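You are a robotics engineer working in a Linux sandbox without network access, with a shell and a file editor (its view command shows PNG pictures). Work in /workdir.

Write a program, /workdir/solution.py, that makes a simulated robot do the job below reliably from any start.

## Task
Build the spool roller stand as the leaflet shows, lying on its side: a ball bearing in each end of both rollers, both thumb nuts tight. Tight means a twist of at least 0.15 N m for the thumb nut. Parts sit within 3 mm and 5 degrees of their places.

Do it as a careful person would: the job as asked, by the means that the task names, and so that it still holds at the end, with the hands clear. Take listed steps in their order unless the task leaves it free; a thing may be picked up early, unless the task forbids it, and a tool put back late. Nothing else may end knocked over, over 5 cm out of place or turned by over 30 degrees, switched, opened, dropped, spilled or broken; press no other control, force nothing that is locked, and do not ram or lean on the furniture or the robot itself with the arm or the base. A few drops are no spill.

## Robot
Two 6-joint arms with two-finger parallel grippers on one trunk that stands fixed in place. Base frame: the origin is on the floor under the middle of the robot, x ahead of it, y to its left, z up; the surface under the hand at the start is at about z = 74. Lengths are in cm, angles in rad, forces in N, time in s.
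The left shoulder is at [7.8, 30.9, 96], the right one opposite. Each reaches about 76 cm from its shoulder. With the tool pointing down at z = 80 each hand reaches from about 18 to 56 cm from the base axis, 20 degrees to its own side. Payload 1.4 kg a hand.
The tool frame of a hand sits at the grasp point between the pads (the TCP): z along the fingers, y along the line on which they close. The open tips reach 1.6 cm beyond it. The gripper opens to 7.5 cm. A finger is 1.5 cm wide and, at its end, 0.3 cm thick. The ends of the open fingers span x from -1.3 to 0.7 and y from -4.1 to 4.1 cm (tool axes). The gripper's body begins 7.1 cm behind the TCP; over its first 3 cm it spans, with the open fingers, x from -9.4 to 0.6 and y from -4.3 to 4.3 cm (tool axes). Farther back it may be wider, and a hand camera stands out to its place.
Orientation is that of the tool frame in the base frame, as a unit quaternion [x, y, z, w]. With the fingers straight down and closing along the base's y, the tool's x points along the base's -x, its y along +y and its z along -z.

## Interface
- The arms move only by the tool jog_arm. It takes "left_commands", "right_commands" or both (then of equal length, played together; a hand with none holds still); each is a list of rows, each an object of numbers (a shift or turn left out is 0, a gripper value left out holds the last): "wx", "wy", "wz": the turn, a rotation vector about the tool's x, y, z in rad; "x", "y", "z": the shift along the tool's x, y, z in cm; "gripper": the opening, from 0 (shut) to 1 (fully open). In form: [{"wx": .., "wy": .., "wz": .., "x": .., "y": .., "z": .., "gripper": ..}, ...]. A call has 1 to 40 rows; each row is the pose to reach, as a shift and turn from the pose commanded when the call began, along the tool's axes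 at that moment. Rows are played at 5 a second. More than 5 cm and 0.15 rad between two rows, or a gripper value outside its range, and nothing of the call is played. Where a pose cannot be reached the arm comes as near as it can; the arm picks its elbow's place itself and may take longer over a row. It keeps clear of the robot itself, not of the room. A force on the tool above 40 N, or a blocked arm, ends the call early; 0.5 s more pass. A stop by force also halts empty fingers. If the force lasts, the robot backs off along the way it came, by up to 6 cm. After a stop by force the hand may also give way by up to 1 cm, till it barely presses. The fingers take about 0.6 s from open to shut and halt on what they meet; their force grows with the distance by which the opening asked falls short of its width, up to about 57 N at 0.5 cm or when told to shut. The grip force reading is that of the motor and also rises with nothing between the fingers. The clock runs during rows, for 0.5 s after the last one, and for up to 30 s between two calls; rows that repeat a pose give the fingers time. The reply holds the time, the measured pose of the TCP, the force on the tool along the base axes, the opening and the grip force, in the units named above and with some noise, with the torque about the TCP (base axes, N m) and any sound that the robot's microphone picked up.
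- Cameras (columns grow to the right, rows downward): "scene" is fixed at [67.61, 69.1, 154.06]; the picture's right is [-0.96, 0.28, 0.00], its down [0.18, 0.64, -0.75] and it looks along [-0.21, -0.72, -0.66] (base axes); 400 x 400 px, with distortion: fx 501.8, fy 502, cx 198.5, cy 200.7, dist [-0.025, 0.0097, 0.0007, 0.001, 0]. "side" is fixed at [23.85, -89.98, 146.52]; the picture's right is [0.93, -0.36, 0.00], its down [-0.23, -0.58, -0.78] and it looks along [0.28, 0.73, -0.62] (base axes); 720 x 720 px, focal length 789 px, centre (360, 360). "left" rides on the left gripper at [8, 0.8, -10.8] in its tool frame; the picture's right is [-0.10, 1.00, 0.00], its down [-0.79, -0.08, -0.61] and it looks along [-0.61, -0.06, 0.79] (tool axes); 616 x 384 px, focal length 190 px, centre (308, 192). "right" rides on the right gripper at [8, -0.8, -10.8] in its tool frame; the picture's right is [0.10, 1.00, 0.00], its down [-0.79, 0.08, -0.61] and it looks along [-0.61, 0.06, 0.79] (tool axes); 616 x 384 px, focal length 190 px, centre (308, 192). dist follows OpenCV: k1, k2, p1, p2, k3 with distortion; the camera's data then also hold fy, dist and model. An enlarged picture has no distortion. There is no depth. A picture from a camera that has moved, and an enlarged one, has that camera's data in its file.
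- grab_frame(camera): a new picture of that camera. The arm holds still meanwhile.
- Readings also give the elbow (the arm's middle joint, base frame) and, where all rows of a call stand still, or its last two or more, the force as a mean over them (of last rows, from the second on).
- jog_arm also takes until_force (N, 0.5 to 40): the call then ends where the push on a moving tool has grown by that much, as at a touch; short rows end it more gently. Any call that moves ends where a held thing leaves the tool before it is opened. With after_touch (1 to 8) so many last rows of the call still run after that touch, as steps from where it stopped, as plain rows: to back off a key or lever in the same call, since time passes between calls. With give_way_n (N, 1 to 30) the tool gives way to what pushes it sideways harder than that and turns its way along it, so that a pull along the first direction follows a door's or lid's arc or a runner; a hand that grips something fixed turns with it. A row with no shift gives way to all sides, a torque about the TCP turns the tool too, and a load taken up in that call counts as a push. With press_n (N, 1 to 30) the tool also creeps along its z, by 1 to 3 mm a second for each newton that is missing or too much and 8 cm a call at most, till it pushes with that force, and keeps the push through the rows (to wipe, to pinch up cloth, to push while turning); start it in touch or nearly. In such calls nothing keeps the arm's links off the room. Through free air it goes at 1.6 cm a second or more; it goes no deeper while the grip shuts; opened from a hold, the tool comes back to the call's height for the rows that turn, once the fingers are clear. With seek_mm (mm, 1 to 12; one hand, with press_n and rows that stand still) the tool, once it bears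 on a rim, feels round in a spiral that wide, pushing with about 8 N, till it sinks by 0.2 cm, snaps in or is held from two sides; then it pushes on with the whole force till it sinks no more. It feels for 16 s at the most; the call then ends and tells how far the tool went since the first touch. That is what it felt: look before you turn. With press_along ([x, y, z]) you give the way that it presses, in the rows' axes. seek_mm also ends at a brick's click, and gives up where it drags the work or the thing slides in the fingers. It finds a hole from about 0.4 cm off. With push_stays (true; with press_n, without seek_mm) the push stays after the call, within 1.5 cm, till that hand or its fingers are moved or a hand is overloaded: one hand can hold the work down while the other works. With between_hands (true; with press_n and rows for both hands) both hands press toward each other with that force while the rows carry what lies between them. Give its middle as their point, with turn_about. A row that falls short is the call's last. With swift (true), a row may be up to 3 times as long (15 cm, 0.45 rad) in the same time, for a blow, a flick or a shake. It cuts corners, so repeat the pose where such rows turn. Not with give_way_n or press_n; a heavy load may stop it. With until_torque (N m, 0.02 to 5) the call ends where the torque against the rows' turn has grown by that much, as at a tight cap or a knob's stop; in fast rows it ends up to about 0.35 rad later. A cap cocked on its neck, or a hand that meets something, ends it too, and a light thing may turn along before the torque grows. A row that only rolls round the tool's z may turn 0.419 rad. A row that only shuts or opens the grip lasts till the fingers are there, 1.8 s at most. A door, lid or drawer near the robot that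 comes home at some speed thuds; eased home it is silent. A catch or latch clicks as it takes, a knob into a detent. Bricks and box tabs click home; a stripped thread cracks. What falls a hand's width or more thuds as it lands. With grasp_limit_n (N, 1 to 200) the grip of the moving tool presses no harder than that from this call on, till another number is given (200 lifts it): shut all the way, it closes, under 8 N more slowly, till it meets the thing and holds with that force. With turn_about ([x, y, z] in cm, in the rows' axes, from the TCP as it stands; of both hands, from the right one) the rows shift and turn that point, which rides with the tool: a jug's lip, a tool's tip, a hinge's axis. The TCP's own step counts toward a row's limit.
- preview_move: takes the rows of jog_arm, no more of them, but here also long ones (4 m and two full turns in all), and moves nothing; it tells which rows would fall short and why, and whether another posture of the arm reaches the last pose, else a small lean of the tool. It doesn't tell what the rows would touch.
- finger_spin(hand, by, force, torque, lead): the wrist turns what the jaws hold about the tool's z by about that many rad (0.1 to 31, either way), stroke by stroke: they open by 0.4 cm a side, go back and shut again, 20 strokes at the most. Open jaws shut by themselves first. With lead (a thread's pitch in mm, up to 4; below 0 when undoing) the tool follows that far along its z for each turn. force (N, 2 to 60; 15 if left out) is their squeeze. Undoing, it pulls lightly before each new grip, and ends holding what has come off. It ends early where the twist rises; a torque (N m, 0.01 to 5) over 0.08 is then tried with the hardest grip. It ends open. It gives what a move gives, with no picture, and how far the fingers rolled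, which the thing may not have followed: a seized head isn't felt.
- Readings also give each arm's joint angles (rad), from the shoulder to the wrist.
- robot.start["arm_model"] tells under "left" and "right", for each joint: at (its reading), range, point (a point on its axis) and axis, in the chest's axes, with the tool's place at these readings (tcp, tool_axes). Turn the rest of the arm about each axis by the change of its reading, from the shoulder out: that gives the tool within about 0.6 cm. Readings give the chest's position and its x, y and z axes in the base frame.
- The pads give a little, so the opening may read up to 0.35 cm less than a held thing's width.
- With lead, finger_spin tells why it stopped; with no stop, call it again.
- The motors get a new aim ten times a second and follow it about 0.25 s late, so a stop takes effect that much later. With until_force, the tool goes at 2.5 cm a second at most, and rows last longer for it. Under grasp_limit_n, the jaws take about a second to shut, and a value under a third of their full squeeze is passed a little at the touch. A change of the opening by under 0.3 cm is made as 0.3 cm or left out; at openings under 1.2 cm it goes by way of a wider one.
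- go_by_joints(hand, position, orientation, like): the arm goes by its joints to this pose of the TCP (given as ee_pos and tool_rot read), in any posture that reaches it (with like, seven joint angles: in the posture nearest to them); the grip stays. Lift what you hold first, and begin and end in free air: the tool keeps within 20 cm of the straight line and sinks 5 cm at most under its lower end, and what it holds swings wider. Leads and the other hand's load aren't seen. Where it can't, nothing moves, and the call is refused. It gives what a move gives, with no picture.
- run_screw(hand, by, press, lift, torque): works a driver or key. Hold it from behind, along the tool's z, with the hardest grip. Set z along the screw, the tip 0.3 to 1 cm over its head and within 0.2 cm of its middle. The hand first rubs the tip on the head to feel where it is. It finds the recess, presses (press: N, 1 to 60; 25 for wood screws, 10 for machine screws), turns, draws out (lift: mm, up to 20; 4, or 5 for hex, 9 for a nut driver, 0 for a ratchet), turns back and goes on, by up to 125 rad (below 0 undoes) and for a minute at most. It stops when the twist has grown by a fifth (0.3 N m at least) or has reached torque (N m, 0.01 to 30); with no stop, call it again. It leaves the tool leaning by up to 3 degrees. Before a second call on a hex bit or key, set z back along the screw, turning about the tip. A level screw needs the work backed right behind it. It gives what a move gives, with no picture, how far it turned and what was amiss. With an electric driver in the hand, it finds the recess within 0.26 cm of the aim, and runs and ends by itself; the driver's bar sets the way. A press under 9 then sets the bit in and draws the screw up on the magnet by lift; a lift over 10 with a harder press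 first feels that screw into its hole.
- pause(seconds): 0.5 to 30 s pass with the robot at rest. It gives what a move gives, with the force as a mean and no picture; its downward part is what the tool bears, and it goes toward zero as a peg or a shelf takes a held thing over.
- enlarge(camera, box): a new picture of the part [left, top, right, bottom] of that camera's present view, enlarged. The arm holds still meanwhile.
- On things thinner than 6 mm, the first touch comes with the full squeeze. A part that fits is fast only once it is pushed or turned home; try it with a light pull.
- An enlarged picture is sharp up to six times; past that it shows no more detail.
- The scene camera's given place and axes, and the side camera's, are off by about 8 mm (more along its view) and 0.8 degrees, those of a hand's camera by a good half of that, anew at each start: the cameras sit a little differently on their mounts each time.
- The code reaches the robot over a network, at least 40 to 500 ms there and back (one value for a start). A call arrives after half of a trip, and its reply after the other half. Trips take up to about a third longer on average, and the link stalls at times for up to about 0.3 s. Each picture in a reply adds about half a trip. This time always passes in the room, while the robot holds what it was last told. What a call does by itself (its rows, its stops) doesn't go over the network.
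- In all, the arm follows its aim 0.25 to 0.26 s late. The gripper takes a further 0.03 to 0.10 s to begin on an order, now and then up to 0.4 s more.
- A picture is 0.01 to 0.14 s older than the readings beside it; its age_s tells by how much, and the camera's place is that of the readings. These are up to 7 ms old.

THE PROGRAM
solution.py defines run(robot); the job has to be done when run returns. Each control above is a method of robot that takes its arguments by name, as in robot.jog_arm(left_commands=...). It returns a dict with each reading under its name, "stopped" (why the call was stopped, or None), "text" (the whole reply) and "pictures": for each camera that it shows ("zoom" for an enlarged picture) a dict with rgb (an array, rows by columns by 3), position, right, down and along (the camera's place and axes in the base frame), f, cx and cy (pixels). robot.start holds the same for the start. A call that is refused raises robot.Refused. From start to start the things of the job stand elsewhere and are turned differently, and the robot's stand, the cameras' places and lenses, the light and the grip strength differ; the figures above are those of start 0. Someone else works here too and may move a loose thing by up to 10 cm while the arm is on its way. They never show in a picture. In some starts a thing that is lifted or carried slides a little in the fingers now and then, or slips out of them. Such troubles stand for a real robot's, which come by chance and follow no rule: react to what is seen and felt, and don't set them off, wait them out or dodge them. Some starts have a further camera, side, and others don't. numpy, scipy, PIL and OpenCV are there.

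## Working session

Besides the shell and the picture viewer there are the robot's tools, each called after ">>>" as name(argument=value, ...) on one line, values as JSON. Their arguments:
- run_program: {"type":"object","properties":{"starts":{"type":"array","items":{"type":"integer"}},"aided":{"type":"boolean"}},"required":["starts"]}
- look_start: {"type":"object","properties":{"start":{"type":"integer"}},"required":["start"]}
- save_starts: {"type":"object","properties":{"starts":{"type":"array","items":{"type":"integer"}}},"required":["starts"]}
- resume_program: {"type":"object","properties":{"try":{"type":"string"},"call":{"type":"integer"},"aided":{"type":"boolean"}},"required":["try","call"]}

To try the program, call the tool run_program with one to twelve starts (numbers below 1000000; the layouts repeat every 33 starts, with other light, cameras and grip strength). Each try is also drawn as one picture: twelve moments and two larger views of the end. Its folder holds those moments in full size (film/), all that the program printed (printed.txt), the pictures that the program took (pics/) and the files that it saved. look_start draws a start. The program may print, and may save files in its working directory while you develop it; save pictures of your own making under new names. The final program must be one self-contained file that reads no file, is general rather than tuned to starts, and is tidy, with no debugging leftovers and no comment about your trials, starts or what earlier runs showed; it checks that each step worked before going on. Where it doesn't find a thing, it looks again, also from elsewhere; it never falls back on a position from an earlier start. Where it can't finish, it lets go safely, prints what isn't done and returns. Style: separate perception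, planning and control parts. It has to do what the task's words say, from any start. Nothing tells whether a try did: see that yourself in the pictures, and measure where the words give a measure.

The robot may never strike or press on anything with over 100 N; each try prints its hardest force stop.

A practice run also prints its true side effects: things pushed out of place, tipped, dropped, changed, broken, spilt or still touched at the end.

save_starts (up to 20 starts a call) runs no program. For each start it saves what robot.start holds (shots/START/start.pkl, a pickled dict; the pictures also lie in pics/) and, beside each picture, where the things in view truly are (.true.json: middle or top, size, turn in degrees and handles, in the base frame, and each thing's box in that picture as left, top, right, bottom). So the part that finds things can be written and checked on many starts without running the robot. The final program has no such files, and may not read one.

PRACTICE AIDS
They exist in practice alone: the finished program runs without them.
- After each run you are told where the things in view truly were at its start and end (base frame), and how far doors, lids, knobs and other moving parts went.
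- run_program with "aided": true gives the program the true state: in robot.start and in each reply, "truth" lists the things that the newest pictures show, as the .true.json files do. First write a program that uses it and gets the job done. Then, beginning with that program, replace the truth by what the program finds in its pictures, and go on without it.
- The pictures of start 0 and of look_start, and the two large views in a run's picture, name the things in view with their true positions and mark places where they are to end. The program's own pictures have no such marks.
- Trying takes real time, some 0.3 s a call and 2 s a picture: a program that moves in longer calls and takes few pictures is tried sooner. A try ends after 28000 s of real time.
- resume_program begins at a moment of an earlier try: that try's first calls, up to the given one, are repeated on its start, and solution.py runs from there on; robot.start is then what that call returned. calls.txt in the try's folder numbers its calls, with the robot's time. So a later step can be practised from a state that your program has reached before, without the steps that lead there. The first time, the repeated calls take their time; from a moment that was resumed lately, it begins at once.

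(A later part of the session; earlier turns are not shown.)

```bash
cd /workdir && cat src/c_vision.py src/d_belief.py
```

```text
# ======================================================================================
# Perception: pictures, and fitting a shape to the edges in them
# ======================================================================================

WOOD = np.array([1.0, 0.72, 0.39])
CHANNELS = {                      # weights on red, green and blue once the bench has the colour WOOD
    "orange": (1.0, -1.39, 0.0),
    "red": (1.0, -0.5, -0.5),
    "blue": (-0.8, 0.0, 0.8),
    "pale": (-0.39, 0.0, 1.0),
    "steel": (-0.39, 0.0, 1.0),
    "bright": (0.5, 0.4, 0.1),
    "dark": (0.5, 0.4, 0.1),
}
CHANNEL_INDEX = {name: i for i, name in enumerate(CHANNELS)}


def camera_pose(data):
    return pose(data["position"], nearest_rotation(np.column_stack([data["right"], data["down"], data["along"]])))


def colour_gains(rgb):
    """The factors that give the bench in this picture the colour WOOD."""
    colours = rgb.reshape(-1, 3) + 1.0
    redder, yellower = np.log(colours[:, 0] / colours[:, 1]), np.log(colours[:, 1] / colours[:, 2])
    wooden = (redder > 0.05) & (redder < 0.55) & (yellower > 0.4) & (yellower < 0.95) & (colours[:, 0] > 60)
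    return WOOD / np.median(colours[wooden] if wooden.any() else colours, axis=0)


class Picture:
    """A picture with its camera's pose and its colours scaled to those of the bench."""

    def __init__(self, data, gains):
        self.rgb = data["rgb"].astype(np.float32) * gains.astype(np.float32)
        self.pose = camera_pose(data)
        self.f = float(data["f"])
        self.centre = np.array([data["cx"], data["cy"]], float) - 0.5
        self.size = np.array(self.rgb.shape[1::-1])
        self.channels = self.rgb @ np.array(list(CHANNELS.values()), np.float32).T
        steel, dark = (self.channels[..., CHANNEL_INDEX[name]] for name in ("steel", "dark"))
        steel[:], dark[:] = steel.clip(None, 0.22), -np.sqrt(dark + 0.01)
        self.blockers = []
        self.known_gradients = {}

    def project(self, points):
        local = apply(inv(self.pose), points)
        return self.centre + self.f * local[..., :2] / np.maximum(local[..., 2:], 0.1)

    def ray(self, pixels):
        flat = (np.asarray(pixels, float) - self.centre) / self.f
        return unit(np.concatenate([flat, np.ones_like(flat[..., :1])], -1)) @ self.pose[:3, :3].T

    def on_level(self, pixels, height):
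        """Where the rays through these pixels meet a level plane."""
        rays = self.ray(pixels)
        reach = (height - self.pose[2, 3]) / np.minimum(rays[..., 2:], -1e-3)
        return self.pose[:3, 3] + rays * reach

    def holds(self, pixels, margin=2):
        return np.all((pixels >= margin) & (pixels <= self.size - 1 - margin), axis=-1)

    def sample(self, pixels, image=None):
        image = self.rgb if image is None else image
        grid = np.asarray(pixels, np.float32).reshape(len(pixels), -1, 2)
        values = cv2.remap(image, grid[..., 0], grid[..., 1], cv2.INTER_LINEAR, borderMode=cv2.BORDER_REPLICATE)
        return values.reshape(np.shape(pixels)[:-1] + image.shape[2:])

    def gradients(self, blur):
        """For each pixel and channel, the rise across an edge that is about blur pixels wide."""
        if blur not in self.known_gradients:
            smooth = cv2.GaussianBlur(self.channels, (0, 0), blur)
            self.known_gradients[blur] = np.stack(np.gradient(smooth, axis=(1, 0)), -1) * 2.5 * blur
        return self.known_gradients[blur]

    def sees(self, points, blockers=()):
        """Which of these points lie in the picture and behind none of the solids."""
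        eye = self.pose[:3, 3]
        seen = self.holds(self.project(points)) & ((points - eye) @ self.pose[:3, 2] > 1)
        for solid in itertools.chain(self.blockers, blockers):
            seen[seen] = ~solid.blocks(eye, points[seen])
        return seen


@dataclass
class Fit:
    pose: np.ndarray
    spread: np.ndarray            # covariance of the shift and turn, in the shape's axes
    matched: np.ndarray           # for each edge point in view, whether it lies on an edge
    channels: np.ndarray          # and its colour channel

    def good(self, share=0.6, count=20, channel=None):
        matched = self.matches(channel)
        return matched.sum() >= max(count, share * len(matched))

    def matches(self, channel=None):
        return self.matched if channel is None else self.matched[self.channels == CHANNEL_INDEX[channel]]


def edge_offsets(picture, pixels, normals, channels, reach):
    """Along each normal, the offset of the likeliest rising edge within reach, and whether there is one."""
    stride = max(0.5, reach / 12)
    steps = np.arange(-reach - 2, reach + 2.01, stride)
    sideways = np.array([-1.5, 0.0, 1.5])[:, None] * np.stack([-normals[:, 1], normals[:, 0]], -1)[:, None]
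    grid = pixels[:, None, None] + steps[:, None, None] * normals[:, None, None] + sideways[:, None]
    profiles = np.zeros(grid.shape[:2], np.float32)
    for channel in np.unique(channels):
        rows = channels == channel
        profiles[rows] = picture.sample(grid[rows], picture.channels[..., channel]).mean(-1)
    blur = max(0.8 / stride, 0.8)
    taps = np.arange(-int(3 * blur + 0.5), int(3 * blur + 0.5) + 1)
    kernel = taps * np.exp(-0.5 * (taps / blur) ** 2)
    rise = cv2.filter2D(profiles, -1, (kernel / kernel[taps > 0].sum())[None].astype(np.float32),
                        borderType=cv2.BORDER_REPLICATE)
    middle = rise[:, 1:-1]
    peaks = (middle > rise[:, :-2]) & (middle >= rise[:, 2:]) & (middle > 0.02)
    merit = np.where(peaks, np.sqrt(np.clip(middle, 0, 0.25)) * np.exp(-0.5 * (steps[1:-1] / reach) ** 2), 0)
    best = merit.argmax(1) + 1
    rows = np.arange(len(best))
    before, at, after = rise[rows, best - 1], rise[rows, best], rise[rows, best + 1]
    offsets = steps[best] + stride * 0.5 * (before - after) / np.minimum(before - 2 * at + after, -1e-9)
    return offsets, merit.max(1) > 0


@dataclass
class Outline:
    """The edge points of a shape as a picture would show them."""
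    edges: Edges
    pixels: np.ndarray
    normals: np.ndarray
    slopes: np.ndarray            # pixels along the normal for each shift and turn of the shape
    scale: float                  # pixels per cm


def outline_in(picture, shape, where, blockers=()):
    to_camera = inv(picture.pose) @ where
    eye = inv(to_camera)[:3, 3]
    edges = shape.edges(eye)
    seen = picture.sees(apply(where, edges.points), blockers)
    for solid in shape.solids:
        seen[seen] = ~solid.blocks(eye, edges.points[seen])
    if seen.sum() < 3:
        return None
    edges = edges.subset(seen)
    local = apply(to_camera, edges.points)
    pixels = picture.centre + picture.f * local[:, :2] / local[:, 2:]
    slope = np.zeros((len(local), 2, 3))
    slope[:, 0, 0] = slope[:, 1, 1] = 1
    slope[:, :, 2] = -local[:, :2] / local[:, 2:]
    slope = (picture.f / local[:, 2])[:, None, None] * slope @ to_camera[:3, :3]
    along = unit(np.einsum("nij,nj->ni", slope, edges.tangents))
    normals = np.stack([-along[:, 1], along[:, 0]], -1)
    normals *= np.sign(np.einsum("ni,nij,nj->n", normals, slope, edges.rising) + 1e-12)[:, None]
    push = np.einsum("ni,nij->nj", normals, slope)
    slopes = np.hstack([push, np.cross(edges.points, push)])
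    return Outline(edges, pixels, normals, slopes, picture.f / np.median(local[:, 2]))


def measure_edges(shape, where, picture, reach_cm, blockers):
    """For the shape's edge points in view: offsets to the picture's edges, and how a step changes them."""
    outline = outline_in(picture, shape, where, blockers)
    if outline is None:
        return None
    reach = max(2.0, reach_cm * outline.scale)
    offsets, found = edge_offsets(picture, outline.pixels, outline.normals, outline.edges.channels, reach)
    return offsets, found, outline.slopes, outline.edges.weights, outline.edges.channels, np.full(len(offsets), reach)


def search_shape(shape, picture, guesses, radius, blockers=(), grain=0.12):
    """Slides each guess's outline over the picture by up to radius; gives the best pose and its score."""
    best = guesses[0], 0.0
    for guess in guesses:
        outline = outline_in(picture, shape, guess, blockers)
        if outline is None:
            continue
        stride = max(1.0, grain * outline.scale)
        gradients = picture.gradients(round(stride))
        span = np.arange(-int(radius * outline.scale / stride), int(radius * outline.scale / stride) + 1) * stride
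        shifts = np.stack(np.meshgrid(span, span), -1).reshape(-1, 2)
        shifts = shifts[np.hypot(*shifts.T) <= span[-1] + 1e-6]
        some = slice(None, None, 1 + len(outline.pixels) // 150)
        spots = np.clip(np.round(outline.pixels[some] + shifts[:, None]).astype(int), 0, picture.size - 1)
        local = gradients[spots[..., 1], spots[..., 0], outline.edges.channels[some]]
        across = np.einsum("snk,nk->sn", local, outline.normals[some])
        score = (np.clip(across / 0.08, 0, 1) * (across / (np.hypot(local[..., 0], local[..., 1]) + 1e-6)) ** 4).mean(1)
        score *= 1 - 0.1 * np.square(shifts).sum(1) / max(span[-1] ** 2, 1)
        if score.max() > best[1]:
            anchor = apply(guess, outline.edges.points.mean(0))
            moved = picture.on_level(picture.project(anchor) + shifts[score.argmax()], anchor[2])
            best = shifted(guess, moved - anchor), float(score.max())
    return best


def fit_shape(shape, pictures, guess, doubt, reach=0.6, blockers=(), start=None):
    """Moves a shape from a guessed pose onto the edges in the pictures.

    doubt is the covariance of the guess: three shifts and three turns in the shape's axes.
    reach is how far from its edges the search starts.
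    """
    stiffness = np.linalg.inv(doubt)
    where = guess if start is None else start
    result = Fit(where, doubt, np.zeros(0, bool), np.zeros(0, int))
    reaches = [r for r in reach * 0.6 ** np.arange(10) if r > 0.1] + [0.08, 0.05]
    for reach_cm in [reach] + reaches:
        found = [measure_edges(shape, where, p, reach_cm, blockers) for p in pictures]
        found = [m for m in found if m is not None]
        if not found:
            return result
        offsets, valid, slopes, weights, channels, limit = (np.concatenate(column) for column in zip(*found))
        drift = difference(guess, where)
        step = np.zeros(6)
        for share in (1.5, 1.0, 0.7, 0.5):
            width = np.maximum(limit * share, 1.2)
            misses = offsets - slopes @ step
            trust = weights * valid * np.clip(1 - (misses / width) ** 2, 0, 1) ** 2 / np.maximum(0.5 * width, 0.9) ** 2
            information = slopes.T @ (slopes * trust[:, None]) + stiffness
            step = np.linalg.solve(information, slopes.T @ (trust * offsets) - stiffness @ drift)
        where = stepped(where, step)
        close = valid & (np.abs(offsets - slopes @ step) < np.maximum(0.4 * limit, 1.0))
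        result = Fit(where, np.linalg.inv(information), close, channels)
    return result


def doubt_of(*deviations):
    return np.diag(np.square(np.hstack(deviations), dtype=float))


def find_shape(shape, pictures, guess, doubt, blockers=()):
    """Fits a shape, after a coarse search if the guess may be far off."""
    shift, turn = (np.sqrt(np.linalg.eigvalsh(doubt[k:k + 3, k:k + 3])[-1]) for k in (0, 3))
    radius = np.linalg.norm(shape.skin(), axis=1).max()
    if shift + turn * radius < 0.15:
        return fit_shape(shape, pictures, guess, doubt, 0.3, blockers)
    steps = int(min(2.5 * np.sqrt(doubt[5, 5]), shape.symmetry / 2) / (4 * DEG))
    guesses = [guess @ pose(rotation=rot_z(k * 4 * DEG)) for k in range(-steps, steps + 1)]
    start, _ = search_shape(shape, pictures[0], guesses, np.clip(3 * shift, 0.5, 4.0), blockers)
    return fit_shape(shape, pictures, guess, doubt, np.clip(2 * turn * radius, 0.3, 0.8), blockers, start)


def locate_camera(picture, nominal, opening):
    """The camera's true pose in the tool's axes, from the outline of the fingers."""
    fingers = FingerOutline(opening)
    picture.pose, picture.blockers = nominal, []
    span = np.arange(-1.4, 1.41, 0.07)
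    shifts = np.stack(np.meshgrid(span, span), -1).reshape(-1, 2)
    gradients = picture.gradients(2)[:, :, CHANNEL_INDEX["bright"]]
    best, start = 0.0, np.eye(4)
    for depth in np.arange(-2.0, 2.01, 0.25):
        guess = pose(nominal[:3, 2] * depth)
        outline = outline_in(picture, fingers, guess)
        spots = np.clip(np.round(outline.pixels + shifts[:, None] * outline.scale).astype(int), 0, picture.size - 1)
        score = np.clip((gradients[spots[..., 1], spots[..., 0]] * outline.normals).sum(-1) / 0.15, 0, 1).mean(1)
        if score.max() > best:
            best, start = score.max(), shifted(guess, nominal[:3, :2] @ shifts[score.argmax()])
    fit = fit_shape(fingers, [picture], np.eye(4), doubt_of([1.0] * 3, [0.003] * 3), 0.2, start=start)
    return inv(fit.pose) @ nominal if fit.good(0.75) else None


# ======================================================================================
# Perception: where the hands and the things truly are
# ======================================================================================

BENCH = 74.0


@dataclass(eq=False)
class Thing:
    """A part that stands or lies somewhere."""
    shape: Shape
    pose: np.ndarray

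    @property
    def place(self):
        return self.pose[:3, 3]


@dataclass
class Load:
    """A part in the fingers, with its pose in the tool's axes."""
    shape: Shape
    pose: np.ndarray
    width: float


def carried(lever, axes):
    """Maps a shift and turn at one point, in base axes, to those at a point lever away, in the given axes."""
    return np.block([[axes.T, -axes.T @ skew(lever)], [np.zeros((3, 3)), axes.T]])


class Belief:
    """A Kalman filter over the errors of both arms' readings and the poses of the things on the bench."""

    ARM_DOUBT = np.array([[0.03, 0.03, 0.03, 0.045, 0.045, 0.055],      # the zero of each joint
                          [0.0, 0.02, 0.02, 0.03, 0.03, 0.03],          # how it sags under the hand's weight
                          [0.003, 0.003, 0.003, 0.004, 0.004, 0.004],   # its error in the present posture alone
                          [0.7, 0.7, 0.7, 0.012, 0.014, 0.002],         # shift and turn of the shoulder
                          [0.15, 0.15, 0.15, 0.008, 0.008, 0.008]])     # and of the fingers on the wrist
    JOINT_NOISE = np.array([0.0015, 0.001, 0.001, 0.0015, 0.0015, 0.0015])
    HAND_WEIGHT_AT = np.array([-4.5, 0.0, -14.0])

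    def __init__(self, start):
        self.chains = {hand: Chain(start, hand) for hand in HANDS}
        self.joints = {hand: chain.home.copy() for hand, chain in self.chains.items()}
        self.errors = {hand: np.zeros_like(self.ARM_DOUBT) for hand in HANDS}
        self.openings = {hand: float(start[hand + "_width"]) for hand in HANDS}
        self.loads = dict.fromkeys(HANDS)
        self.things = []
        self.slots = {}
        self.covariance = np.zeros((0, 0))
        for hand in HANDS:
            self.open_slot(hand, self.ARM_DOUBT.ravel())

    def open_slot(self, key, deviations):
        size = len(self.covariance)
        self.slots[key] = np.arange(size, size + len(deviations))
        self.covariance = block_diag(self.covariance, doubt_of(deviations))

    # ---- the arms

    def levers(self, tool, motion):
        arm = tool[..., :3, :3] @ self.HAND_WEIGHT_AT
        return (motion[..., 4, :] * arm[..., :1] - motion[..., 3, :] * arm[..., 1:2] - motion[..., 2, :]) / 40

    def ends(self, hand):
        """The corrections that stand before and behind the arm's chain."""
        shoulder = pose(self.chains[hand].shoulder)
        return stepped(shoulder, self.errors[hand][3]) @ inv(shoulder), stepped(np.eye(4), self.errors[hand][4])

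    def bend(self, hand, joints):
        zero, sag, local = self.errors[hand][:3]
        return zero + local + sag * self.levers(*self.chains[hand].motion(joints))

    def tool(self, hand, joints=None):
        """The tool's true pose at these readings of the joints, or at the present ones."""
        joints = self.joints[hand] if joints is None else joints
        before, behind = self.ends(hand)
        return before @ self.chains[hand].forward(joints + self.bend(hand, joints)) @ behind

    def joints_for(self, hand, targets, seed=None):
        """The readings at which the tool truly has these poses, and the room that they leave to the limits."""
        before, behind = self.ends(hand)
        bent, reached = self.chains[hand].inverse(inv(before) @ targets @ inv(behind), seed)
        joints = bent - self.bend(hand, bent - self.bend(hand, bent))
        return joints, np.where(reached, self.chains[hand].room(joints), -1.0)

    def arm_moved(self, hand, joints):
        local = self.slots[hand][12:18]
        keep = np.exp(-norm(joints - self.joints[hand]) / 0.6)
        self.joints[hand] = joints
        self.errors[hand][2] *= keep
        self.covariance[local] *= keep
        self.covariance[:, local] *= keep
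        self.covariance[local, local] += (1 - keep ** 2) * self.ARM_DOUBT[2] ** 2 + self.JOINT_NOISE ** 2

    def arm_pushed(self, hand):
        """A load bends the arm in ways that its readings do not show."""
        local = self.slots[hand][12:18]
        self.covariance[local, local] += self.ARM_DOUBT[2] ** 2

    # ---- the things

    def add(self, shape, where, shift=2.0, turn=0.2):
        thing = Thing(shape, where)
        self.open_slot(thing, [shift, shift, 0.02, 0.002, 0.002, turn if shape.symmetry else 1e-4])
        self.things.append(thing)
        return thing

    def remove(self, thing):
        self.things.remove(thing)
        gone = self.slots.pop(thing)
        self.covariance = np.delete(np.delete(self.covariance, gone, 0), gone, 1)
        self.slots = {key: slot - len(gone) * (slot > gone[0]) for key, slot in self.slots.items()}

    def loosen(self, thing, shift, turn):
        """The thing may have been moved by about so much."""
        level = self.slots[thing][[0, 1, 5]]
        self.covariance[level, level] += np.square([shift, shift, turn if thing.shape.symmetry else 0])

    def all(self, shape):
        return [thing for thing in self.things if thing.shape is shape]

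    def expectation(self, hand, thing):
        """How each unknown moves the thing as this hand's camera sees it, and how far that may be off in all."""
        tool, motion = self.chains[hand].motion(self.joints[hand] + self.bend(hand, self.joints[hand]))
        at_tool = np.hstack([motion, motion * self.levers(tool, motion), motion,
                             carried(tool[:3, 3] - self.chains[hand].shoulder, np.eye(3)),
                             block_diag(tool[:3, :3], tool[:3, :3])])
        slopes = np.zeros((6, len(self.covariance)))
        slopes[:, self.slots[hand]] = -carried(thing.place - tool[:3, 3], thing.pose[:3, :3]) @ at_tool
        slopes[:, self.slots[thing]] = np.eye(6)
        return slopes, slopes @ self.covariance @ slopes.T + doubt_of(np.repeat(thing.shape.fit_error, 3))

    def correct(self, hand, thing, fit):
        """Takes in a fit that began from the expectation; refuses one that is too unlikely."""
        slopes, doubt = self.expectation(hand, thing)
        step = difference(thing.pose, fit.pose)
        if step @ np.linalg.solve(doubt, step) > 45:
            return False
        gain = np.linalg.solve(doubt, slopes @ self.covariance).T
        change = gain @ step
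        self.covariance -= gain @ (doubt - fit.spread) @ gain.T
        self.covariance = (self.covariance + self.covariance.T) / 2
        for each in HANDS:
            self.errors[each] += change[self.slots[each]].reshape(self.ARM_DOUBT.shape)
        for each in self.things:
            each.pose = stepped(each.pose, change[self.slots[each]])
        return True
```

```bash
cd /workdir && cat src/e_eye.py src/f_plan.py
```

```text
# ======================================================================================
# Perception: colours, the bare bench, and the hand cameras
# ======================================================================================

def colour_masks(picture):
    red, green, blue = np.moveaxis(cv2.GaussianBlur(picture.rgb, (0, 0), 0.6), -1, 0) + 1e-3
    green, blue = green / red, blue / red
    seal = ((green < 0.6) & (blue > 0.5 * green) & (red > 0.35)).astype(np.uint8)
    return {"wood": (green > 0.62) & (green < 0.8) & (blue > 0.26) & (blue < 0.5) & (red > 0.3),
            "orange": (green < 0.59) & (blue < 0.23) & (red > 0.5),
            "red": cv2.dilate(seal, np.ones((3, 3), np.uint8)) > 0,
            "blue": (blue > 1.4) & (blue * red > 0.2),
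            "pale": (blue > 0.52) & (blue < 1.1) & (red > 0.55),
            "dark": (red < 0.45) & (blue > 0.42) & (blue < 1.3)}


def along_axis(bottom, top):
    return np.linspace(bottom, top, 8)[:, None] * UP


PLATE_CORE, PLATE_AROUND = rectangle(6.6, 1.7, 0.8, 0.1, 1.0)[0], rectangle(8.5, 3.7, 0.4, 0.1, 1.0)[0]
APPEARANCE = {    # colour, points that have it, points that mostly have not, and how far the part spreads
    AXLE_PLATE: ("orange", PLATE_CORE, PLATE_AROUND, 7.5),
    SIDE_PLATE: ("orange", PLATE_CORE, PLATE_AROUND, 7.5),
    BRACE: ("blue", along_axis(1.5, 8.5), circle(4.5, 5.0, count=12)[0], 3.5),
    ROLLER: ("pale", np.vstack([along_axis(0.5, 6), circle(1.1, 1.5, count=4)[0], circle(1.6, 7.4, count=6)[0]]),
             circle(3.6, 3.7, count=16)[0], 2.0),
    NUT: ("dark", circle(0.9, 0.9, count=8)[0], circle(2.4, 0.6, count=12)[0], 1.5),
    BEARING: ("red", circle(0.78, 0.7, count=10)[0], circle(1.9, 0.7, count=10)[0], 1.5),
}
BENCH_X, BENCH_Y = np.arange(12, 88, 0.25), np.arange(-80, 80, 0.25)


def bench_grid(stride=1):
    x, y = np.meshgrid(BENCH_X[::stride], BENCH_Y[::stride], indexing="ij")
    return np.stack([x, y, np.full_like(x, BENCH)], -1)


def mask_at(picture, mask, points):
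    column, row = np.moveaxis(np.clip(np.round(picture.project(points)).astype(int), 0, picture.size - 1), -1, 0)
    return mask[row, column]


def coloured_share(picture, mask, points):
    """For each row of points: the share of the visible ones that have the colour, and the share that is visible."""
    seen = picture.sees(points.reshape(-1, 3)).reshape(points.shape[:-1])
    return (mask_at(picture, mask, points) & seen).sum(-1) / np.maximum(seen.sum(-1), 1), seen.mean(-1)


def sightings(picture, masks, shape, rest):
    """Rough poses at which the colours of the picture suggest this part, the likeliest first."""
    colour, core, around, spread = APPEARANCE[shape]
    cells = bench_grid(1 if spread < 2 else 2).reshape(-1, 3) + rest * UP
    plate = isinstance(shape, Plate)
    probes = cells[:, None] + (circle(1.7, 0.8, count=4)[0] if plate else core[::3])
    cells = cells[mask_at(picture, masks[colour], probes).mean(1) > 0.6]
    cells = cells[picture.sees(cells + core.mean(0))]
    found = []
    for yaw in np.arange(0, np.pi, 10 * DEG) if plate else [0.0]:
        inside, visible = coloured_share(picture, masks[colour], cells[:, None] + core @ rot_z(yaw).T)
        likely = (inside > 0.75) & (visible > 0.55)
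        outside, _ = coloured_share(picture, masks[colour], cells[likely, None] + around @ rot_z(yaw).T)
        scores = inside[likely] - outside + 0.2 * visible[likely]
        found += [(score, cell, yaw) for score, cell in zip(scores, cells[likely]) if score > 0.6]
    kept = []
    for _, cell, yaw in sorted(found, key=lambda entry: -entry[0]):
        if all(norm(cell - other[:3, 3]) > 1.5 * spread for other in kept):
            kept.append(pose(cell, rot_z(yaw)))
    surroundings = circle(spread + 3, -rest, count=24)[0]
    return [p for p in kept if coloured_share(picture, masks["wood"], p[:3, 3] + surroundings)[0] > 0.3]


class BenchMap:
    """Where the bench has been seen bare, on a grid of half centimetres."""
    SPACING = 0.5

    def __init__(self):
        self.cells = bench_grid(2)
        self.bare = np.zeros(self.cells.shape[:2], bool)

    def take_in(self, picture):
        cells = self.cells.reshape(-1, 3)
        steep = unit(picture.pose[:3, 3] - cells)[:, 2] > 0.4
        wood = cv2.erode(colour_masks(picture)["wood"].astype(np.uint8), np.ones((2, 2), np.uint8)) > 0
        self.bare |= (steep & mask_at(picture, wood, cells) & picture.sees(cells)).reshape(self.bare.shape)

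    def index(self, points):
        steps = np.round((np.asarray(points)[..., :2] - self.cells[0, 0, :2]) / self.SPACING).astype(int)
        return tuple(np.moveaxis(np.clip(steps, 0, np.array(self.bare.shape) - 1), -1, 0))

    def distances(self, mask):
        """For each cell, how far it is to the nearest one outside the mask."""
        return cv2.distanceTransform(mask.astype(np.uint8), cv2.DIST_L2, 5) * self.SPACING

    def vacate(self, shape, where):
        """The part that stood here has been taken off the bare bench."""
        local = apply(inv(where), self.cells)[..., :2]
        self.bare |= np.all(np.abs(local) < np.abs(shape.skin()).max(0)[:2] + 1.0, axis=-1)

    def clutter(self):
        """Points on top of whatever covers the bench: low if it is narrow, and rising if it is wide."""
        behind_edge = np.cumsum(self.bare, axis=0) > 6
        depth = self.distances(~self.bare)
        covered = (behind_edge & (depth > 0.6))[::2, ::2]
        heights = np.where(depth < 3.5, 2.3, np.minimum(1.8 * depth + 1, 28))[::2, ::2]
        return self.cells[::2, ::2][covered] + heights[covered][:, None] * UP


def tool_reading(reply, hand):
    return pose(reply[hand + "_ee_pos"], Rotation.from_quat(reply[hand + "_tool_rot"]).as_matrix())


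class Eye:
    """The camera of one hand; what it sees goes into the belief."""

    def __init__(self, robot, hand, belief):
        self.robot, self.hand, self.belief = robot, hand, belief
        first = robot.start["pictures"][hand]
        self.gains = colour_gains(first["rgb"])
        self.frame = Picture(first, self.gains)
        self.mount = inv(tool_reading(robot.start, hand)) @ self.frame.pose

    def aim(self, picture, tool=None):
        """Gives a picture the camera's pose and the gripper that hides a part of it."""
        tool = self.belief.tool(self.hand) if tool is None else tool
        picture.pose = tool @ self.mount
        picture.blockers = [s.grown(0.2).moved(tool) for s in gripper_solids(self.belief.openings[self.hand])]
        return picture

    def snap(self, points=None, margin=1.0):
        """A new picture, enlarged as far as it still holds these points with a margin."""
        if points is None:
            return self.aim(Picture(self.robot.grab_frame(camera=self.hand)["pictures"][self.hand], self.gains))
        frame = self.aim(self.frame)
        pixels = np.clip(frame.project(points), 0, frame.size)
        border = margin * frame.f / norm(points.mean(0) - frame.pose[:3, 3])
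        low, high = pixels.min(0) - border, pixels.max(0) + border
        half = frame.size / 2 * np.clip(((high - low) / frame.size).max(), 1 / 6, 0.98)
        middle = np.clip((low + high) / 2, half, frame.size - half)
        box = [float(edge) for edge in np.r_[middle - half, middle + half]]
        return self.aim(Picture(self.robot.enlarge(camera=self.hand, box=box)["pictures"]["zoom"], self.gains))

    def calibrate(self):
        """Finds how the camera truly sits on the hand; the bench has to be behind the fingers."""
        opening = self.belief.openings[self.hand]
        tips = np.array([(0, side * (opening / 2 + 1), z) for side in (-1, 1) for z in (1.6, -3.5)])
        mount = locate_camera(self.snap(apply(self.belief.tool(self.hand), tips), 1.5), self.mount, opening)
        if mount is not None:
            self.mount = mount
        return mount is not None

    def blockers(self, without=None, with_load=True):
        solids = [s for t in self.belief.things if t is not without for s in t.shape.solids_at(t.pose, 0.15)]
        load = self.belief.loads[self.hand]
        if load and with_load:
            solids += load.shape.solids_at(self.belief.tool(self.hand) @ load.pose, 0.25)
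        return solids

    def share_in_view(self, thing, tool=None):
        """How much of the thing's outline neither the gripper nor the picture's border cuts off."""
        frame = self.aim(self.frame, tool)
        edges = thing.shape.edges(apply(inv(thing.pose), frame.pose[:3, 3]))
        return frame.sees(apply(thing.pose, edges.points)).mean() if len(edges.points) else 0.0

    def close_up(self, thing):
        _, doubt = self.belief.expectation(self.hand, thing)
        return self.snap(apply(thing.pose, thing.shape.skin()), 0.6 + min(2.5 * np.sqrt(np.diag(doubt)[:3].max()), 4))

    def examine(self, thing, pictures):
        """Fits the thing in these pictures, leaving the belief as it is."""
        pictures = [self.aim(picture) for picture in pictures]
        _, doubt = self.belief.expectation(self.hand, thing)
        return find_shape(thing.shape, pictures, thing.pose, doubt, self.blockers(thing))

    def locate(self, thing, pictures=None):
        """Looks at the thing and corrects the belief; tells whether it was there."""
        fit = self.examine(thing, pictures or [self.close_up(thing)])
        return fit.good() and self.belief.correct(self.hand, thing, fit)

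    def load_close_up(self):
        load = self.belief.loads[self.hand]
        return self.snap(apply(self.belief.tool(self.hand) @ load.pose, load.shape.skin()), 1.0)

    def locate_load(self, doubt, pictures=None):
        """Measures how the part sits in the fingers; doubt is given in the tool's axes."""
        load = self.belief.loads[self.hand]
        pictures = [self.aim(picture) for picture in pictures or [self.load_close_up()]]
        tool = self.belief.tool(self.hand)
        to_part = carried(load.pose[:3, 3] - FINGERTIPS, load.pose[:3, :3])
        doubt = to_part @ doubt @ to_part.T
        if not load.shape.symmetry:
            doubt[5], doubt[:, 5], doubt[5, 5] = 0, 0, 1e-8
        fit = find_shape(load.shape, pictures, tool @ load.pose, doubt, self.blockers(with_load=False))
        if fit.good():
            load.pose = inv(tool) @ fit.pose
        return fit.good()


# ======================================================================================
# Planning: ways to hold each part
# ======================================================================================

FULL_OPENING = 7.5
POINTING_DOWN = np.diag([-1.0, 1.0, -1.0])
JOINT_MARGIN = 0.04


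class Trouble(Exception):
    """A step did not work out."""


def tool_rotation(course, tilt=0.0, roll=0.0):
    """Fingers down and the camera behind them, then tilted forward along the course and rolled sideways."""
    return rot_z(course) @ rot([0, -tilt, 0]) @ POINTING_DOWN @ rot([roll, 0, 0])


@dataclass
class Hold:
    """The tool's pose in a part's axes, the part's width between the pads, and the opening to come with."""
    tool: np.ndarray
    width: float
    opening: float
    cost: float


def pinch(point, course, tilt, width, spare, roll=0.0, cost=0.0):
    """A hold whose fingertips come down to the level of this point, on both sides of it."""
    rotation = tool_rotation(course, tilt, roll)
    contact = np.array([0.05 + 0.5 * tilt, 0, 1.6])
    place = np.asarray(point) + UP * (0.55 - contact[0]) * np.sin(tilt) - rotation @ contact
    return Hold(pose(place, rotation), width, min(width + spare, FULL_OPENING), cost)


def tilted(point, course, width, spare, best, most=45):
    """Holds at all tilts; those near the best one, in degrees, cost least."""
    return [pinch(point, course, tilt * DEG, width, spare, cost=((tilt - best) / 22) ** 2)
            for tilt in range(0, most + 1, 5)]


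def side_plate_holds():
    holds = []
    for along, tilt, roll in itertools.product((0, -5.8, 5.8), (0, 10, 20, 30, 40), (0, -6, 6, -11, 11, -15, 15)):
        cost = ((tilt - 10) / 22) ** 2 + abs(along) / 2 + abs(roll) / 2
        holds.append(pinch((along, 0, -0.25), 0, tilt * DEG, Plate.width, 1.8, roll * DEG, cost))
    return holds


HOLDS = {
    AXLE_PLATE: [hold for course in np.arange(0, 360, 15) * DEG for hold in tilted((5, 0, 7.0), course, 0.8, 2.6, 10)],
    SIDE_PLATE: side_plate_holds(),
    BRACE: tilted((0, 0, 6.4), np.pi / 2, Brace.width, 1.8, 15),
    ROLLER: tilted((0, 0, 6.5), 0, 2 * Roller.flange_radius, 1.8, 15),
    BEARING: tilted((0, 0, 0.12), 0, 2 * Bearing.radius, 1.6, 10, 40),
    NUT: tilted((0, 0, 0.25), 0, 2 * Nut.radius, 1.6, 0, 40),
}


def equivalents(shape, where):
    """All poses in which the part would look the same."""
    step = shape.symmetry or 15 * DEG
    return np.array([where @ pose(rotation=rot_z(turn)) for turn in np.arange(0, 2 * np.pi - 1e-6, step)])


# ======================================================================================
# Planning: reach, clearance and paths
# ======================================================================================

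class Planner:
    """Chooses holds, places and paths from what is believed."""
    TRAVEL_LEVEL = BENCH + 12.5       # no part on the bench reaches up to here
    RUN_IN = 0.9
    BACK_OFF = np.array([0.011, 0, 0, 0, 0.03, 0.04])

    def __init__(self, belief, bench):
        self.belief, self.bench = belief, bench

    def obstacles(self, without=()):
        """Points on the known parts, and points on whatever else covers the bench."""
        parts = [apply(t.pose, t.shape.skin()) for t in self.belief.things if t not in without]
        return np.vstack(parts + [np.zeros((0, 3))]), self.bench.clutter()

    @staticmethod
    def clearance(tool, opening, obstacles):
        """The gaps that the fingers leave, and that the rest of the hand leaves."""
        parts, clutter = (apply(inv(tool), p[np.linalg.norm(p - tool[:3, 3], axis=1) < 34]) for p in obstacles)
        fingers = gripper_solids(opening)[:-1]
        near = parts[np.linalg.norm(parts, axis=1) < 14]
        finger_gap = min(solid.distance(near).min(initial=9.0) for solid in fingers)
        everything = np.vstack([parts, clutter])
        hand_gap = min(min(solid.distance(everything).min(initial=9.0), apply(tool, solid.skin)[:, 2].min() - BENCH)
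                       for solid in (GRIPPER_BODY, HAND_CAMERA, WRIST))
        return finger_gap, hand_gap

    def reach_costs(self, hand, tools, rises):
        """What each of these tool poses costs in posture, when the tool has to be that much higher too."""
        costs = 0.0
        for rise in rises:
            joints, room = self.belief.joints_for(hand, pose(UP * rise) @ tools)
            awkward = 4 * np.clip(0.2 - room, 0, None) + 0.15 * joints[..., 5] ** 2 + 2 * np.clip(joints[..., 2] - 2.5, 0, None)
            costs = np.maximum(costs, np.where(room > JOINT_MARGIN, awkward, np.inf))
        return costs

    def best_of(self, tools, costs, opening, obstacles):
        """The cheapest of these tool poses once clearance is counted in, as its cost and index."""
        best = np.inf, 0
        for index in np.argsort(costs):
            if costs[index] >= best[0]:
                break
            finger_gap, hand_gap = self.clearance(tools[index], opening, obstacles)
            if finger_gap > 0.05 and hand_gap > 0.3:
                best = min(best, (costs[index] + 2 * max(0.8 - finger_gap, 0) + max(2 - hand_gap, 0), index))
        return best

    def best_pose(self, hand, shape, where, tool, opening, rises, obstacles):
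        """The best of the poses that look like where, for a part that is held so; gives its cost too."""
        choices = equivalents(shape, where)
        tools = choices @ tool
        cost, index = self.best_of(tools, self.reach_costs(hand, tools, rises), opening, obstacles)
        return cost, choices[index]

    def transfer(self, thing, goal, rises, holds=None, hands=HANDS):
        """The best hand and hold to take the thing to the goal; the hold is given in the thing's present axes."""
        obstacles = self.obstacles([thing])
        holds = HOLDS[thing.shape] if holds is None else holds
        grips = np.array([hold.tool for hold in holds])[:, None]
        starts = equivalents(thing.shape, thing.pose)
        picks, places = starts @ grips, equivalents(thing.shape, goal) @ grips
        best = np.inf, None, None
        for hand in hands:
            pick_costs, place_costs = self.reach_costs(hand, picks, (0, 3)), self.reach_costs(hand, places, rises)
            bounds = pick_costs.min(1) + place_costs.min(1) + [hold.cost for hold in holds]
            for k in np.argsort(bounds):
                if bounds[k] >= best[0]:
                    break
                hold = holds[k]
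                pick_cost, index = self.best_of(picks[k], pick_costs[k], hold.opening, obstacles)
                place_cost, _ = self.best_of(places[k], place_costs[k], hold.width + 0.7, obstacles)
                if pick_cost + place_cost + hold.cost < best[0]:
                    best = pick_cost + place_cost + hold.cost, hand, replace(hold, tool=inv(thing.pose) @ picks[k, index])
        return best

    def eased(self, hand, targets):
        """Joints for these poses, each tilted outward and drawn inward as far as it takes to reach it."""
        chain = self.belief.chains[hand]
        joints, room = self.belief.joints_for(hand, targets)
        for tilt in np.arange(2, 60, 2) * DEG:
            short = np.flatnonzero(room < JOINT_MARGIN / 2)
            if not len(short):
                return joints
            outward = radial(chain.bearing(targets[short, :3, 3]))
            turns = Rotation.from_rotvec(np.cross(outward, UP) * tilt).as_matrix()
            places = targets[short, :3, 3] - outward * max(tilt - 20 * DEG, 0) * 20
            joints[short], room[short] = self.belief.joints_for(hand, poses(places, turns @ targets[short, :3, :3]))
        raise Trouble(f"the {hand} hand cannot reach {targets[-1, :3, 3].round(1)}")

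    def line(self, hand, target, step, start=None):
        """Joints along a straight line, in steps of about that many cm."""
        start = self.belief.tool(hand) if start is None else start
        change = difference(start, target)
        count = int(np.ceil(max(norm(change[:3]) / step, norm(change[3:]) / min(0.08 * step, 0.11), 1e-3)))
        return self.eased(hand, np.array([stepped(start, change * k / count) for k in range(1, count + 1)]))

    def lifted(self, hand, tool):
        """The same pose, raised till the hand and its load pass over everything."""
        points = [FINGERS[1][0].skin, HAND_CAMERA.skin]
        load = self.belief.loads[hand]
        if load:
            points.append(apply(load.pose, load.shape.skin()))
        return shifted(tool, UP * max(0.0, self.TRAVEL_LEVEL - apply(tool, np.vstack(points))[:, 2].min()))

    def route(self, hand, target):
        """Joints along a path that rises, swings across and comes straight down on the target."""
        start = self.belief.tool(hand)
        rise = self.line(hand, self.lifted(hand, start), 1.8)
        gate = shifted(target, UP * self.RUN_IN)
        above = self.lifted(hand, gate)
        descent = np.vstack([self.eased(hand, above[None]), self.line(hand, gate, 1.8, above)])
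        shares = np.linspace(0, 1, 200)[:, None]
        joints = rise[-1] + (descent[0] - rise[-1]) * shares
        tools = self.belief.tool(hand, joints)
        spans = np.array([difference(a, b) for a, b in itertools.pairwise(tools)])
        length = np.maximum(np.linalg.norm(spans[:, :3], axis=1) / 3.2, np.linalg.norm(spans[:, 3:], axis=1) / 0.11)
        count = int(np.ceil(1.25 * length.sum())) + 1
        phases = np.linspace(0, 1, count + 1)[1:]
        picked = np.searchsorted(np.cumsum(length), (phases - 0.25 * np.sin(2 * np.pi * phases) / (2 * np.pi)) * length.sum())
        swing = self.eased(hand, np.array([self.lifted(hand, tool) for tool in tools[np.minimum(picked, 199)]]))
        return np.vstack([rise, swing, descent, self.run_in(hand, self.eased(hand, target[None])[0], self.BACK_OFF)])

    def run_in(self, hand, goal, back_off):
        """The last stretch to a goal, on which each joint moves the same way every time and so takes up its play."""
        gate = self.eased(hand, shifted(self.belief.tool(hand, goal), UP * self.RUN_IN)[None])[0]
        drops, sides = np.array([[1, 1, 1, 0.8, 0.55, 0.3, 0.1, 0], [1, 1, 1, 0.6, 0.25, 0, 0, 0]])[..., None]
        return goal + (gate - goal) * drops - back_off * sides

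    def correction(self, hand, target, point):
        """A hop that brings a point on the tool to where the target has it, sparing the sticky wrist if it can."""
        joints = self.belief.joints[hand]
        change = self.eased(hand, target[None])[0] - joints
        if np.abs(change[4:]).max() > 0.009:
            return self.run_in(hand, joints + change, self.BACK_OFF)
        tool, motion = self.belief.chains[hand].motion(joints)
        effect = np.diag([1, 1, 1, 3, 3, 3]) @ carried(tool[:3, :3] @ point, np.eye(3)) @ motion
        change[:4] += np.linalg.lstsq(effect[:, :4], effect[:, 4:] @ change[4:], rcond=None)[0]
        change[4:] = 0
        return self.run_in(hand, joints + change, self.BACK_OFF * [1, 0, 0, 0, 0, 0])
```

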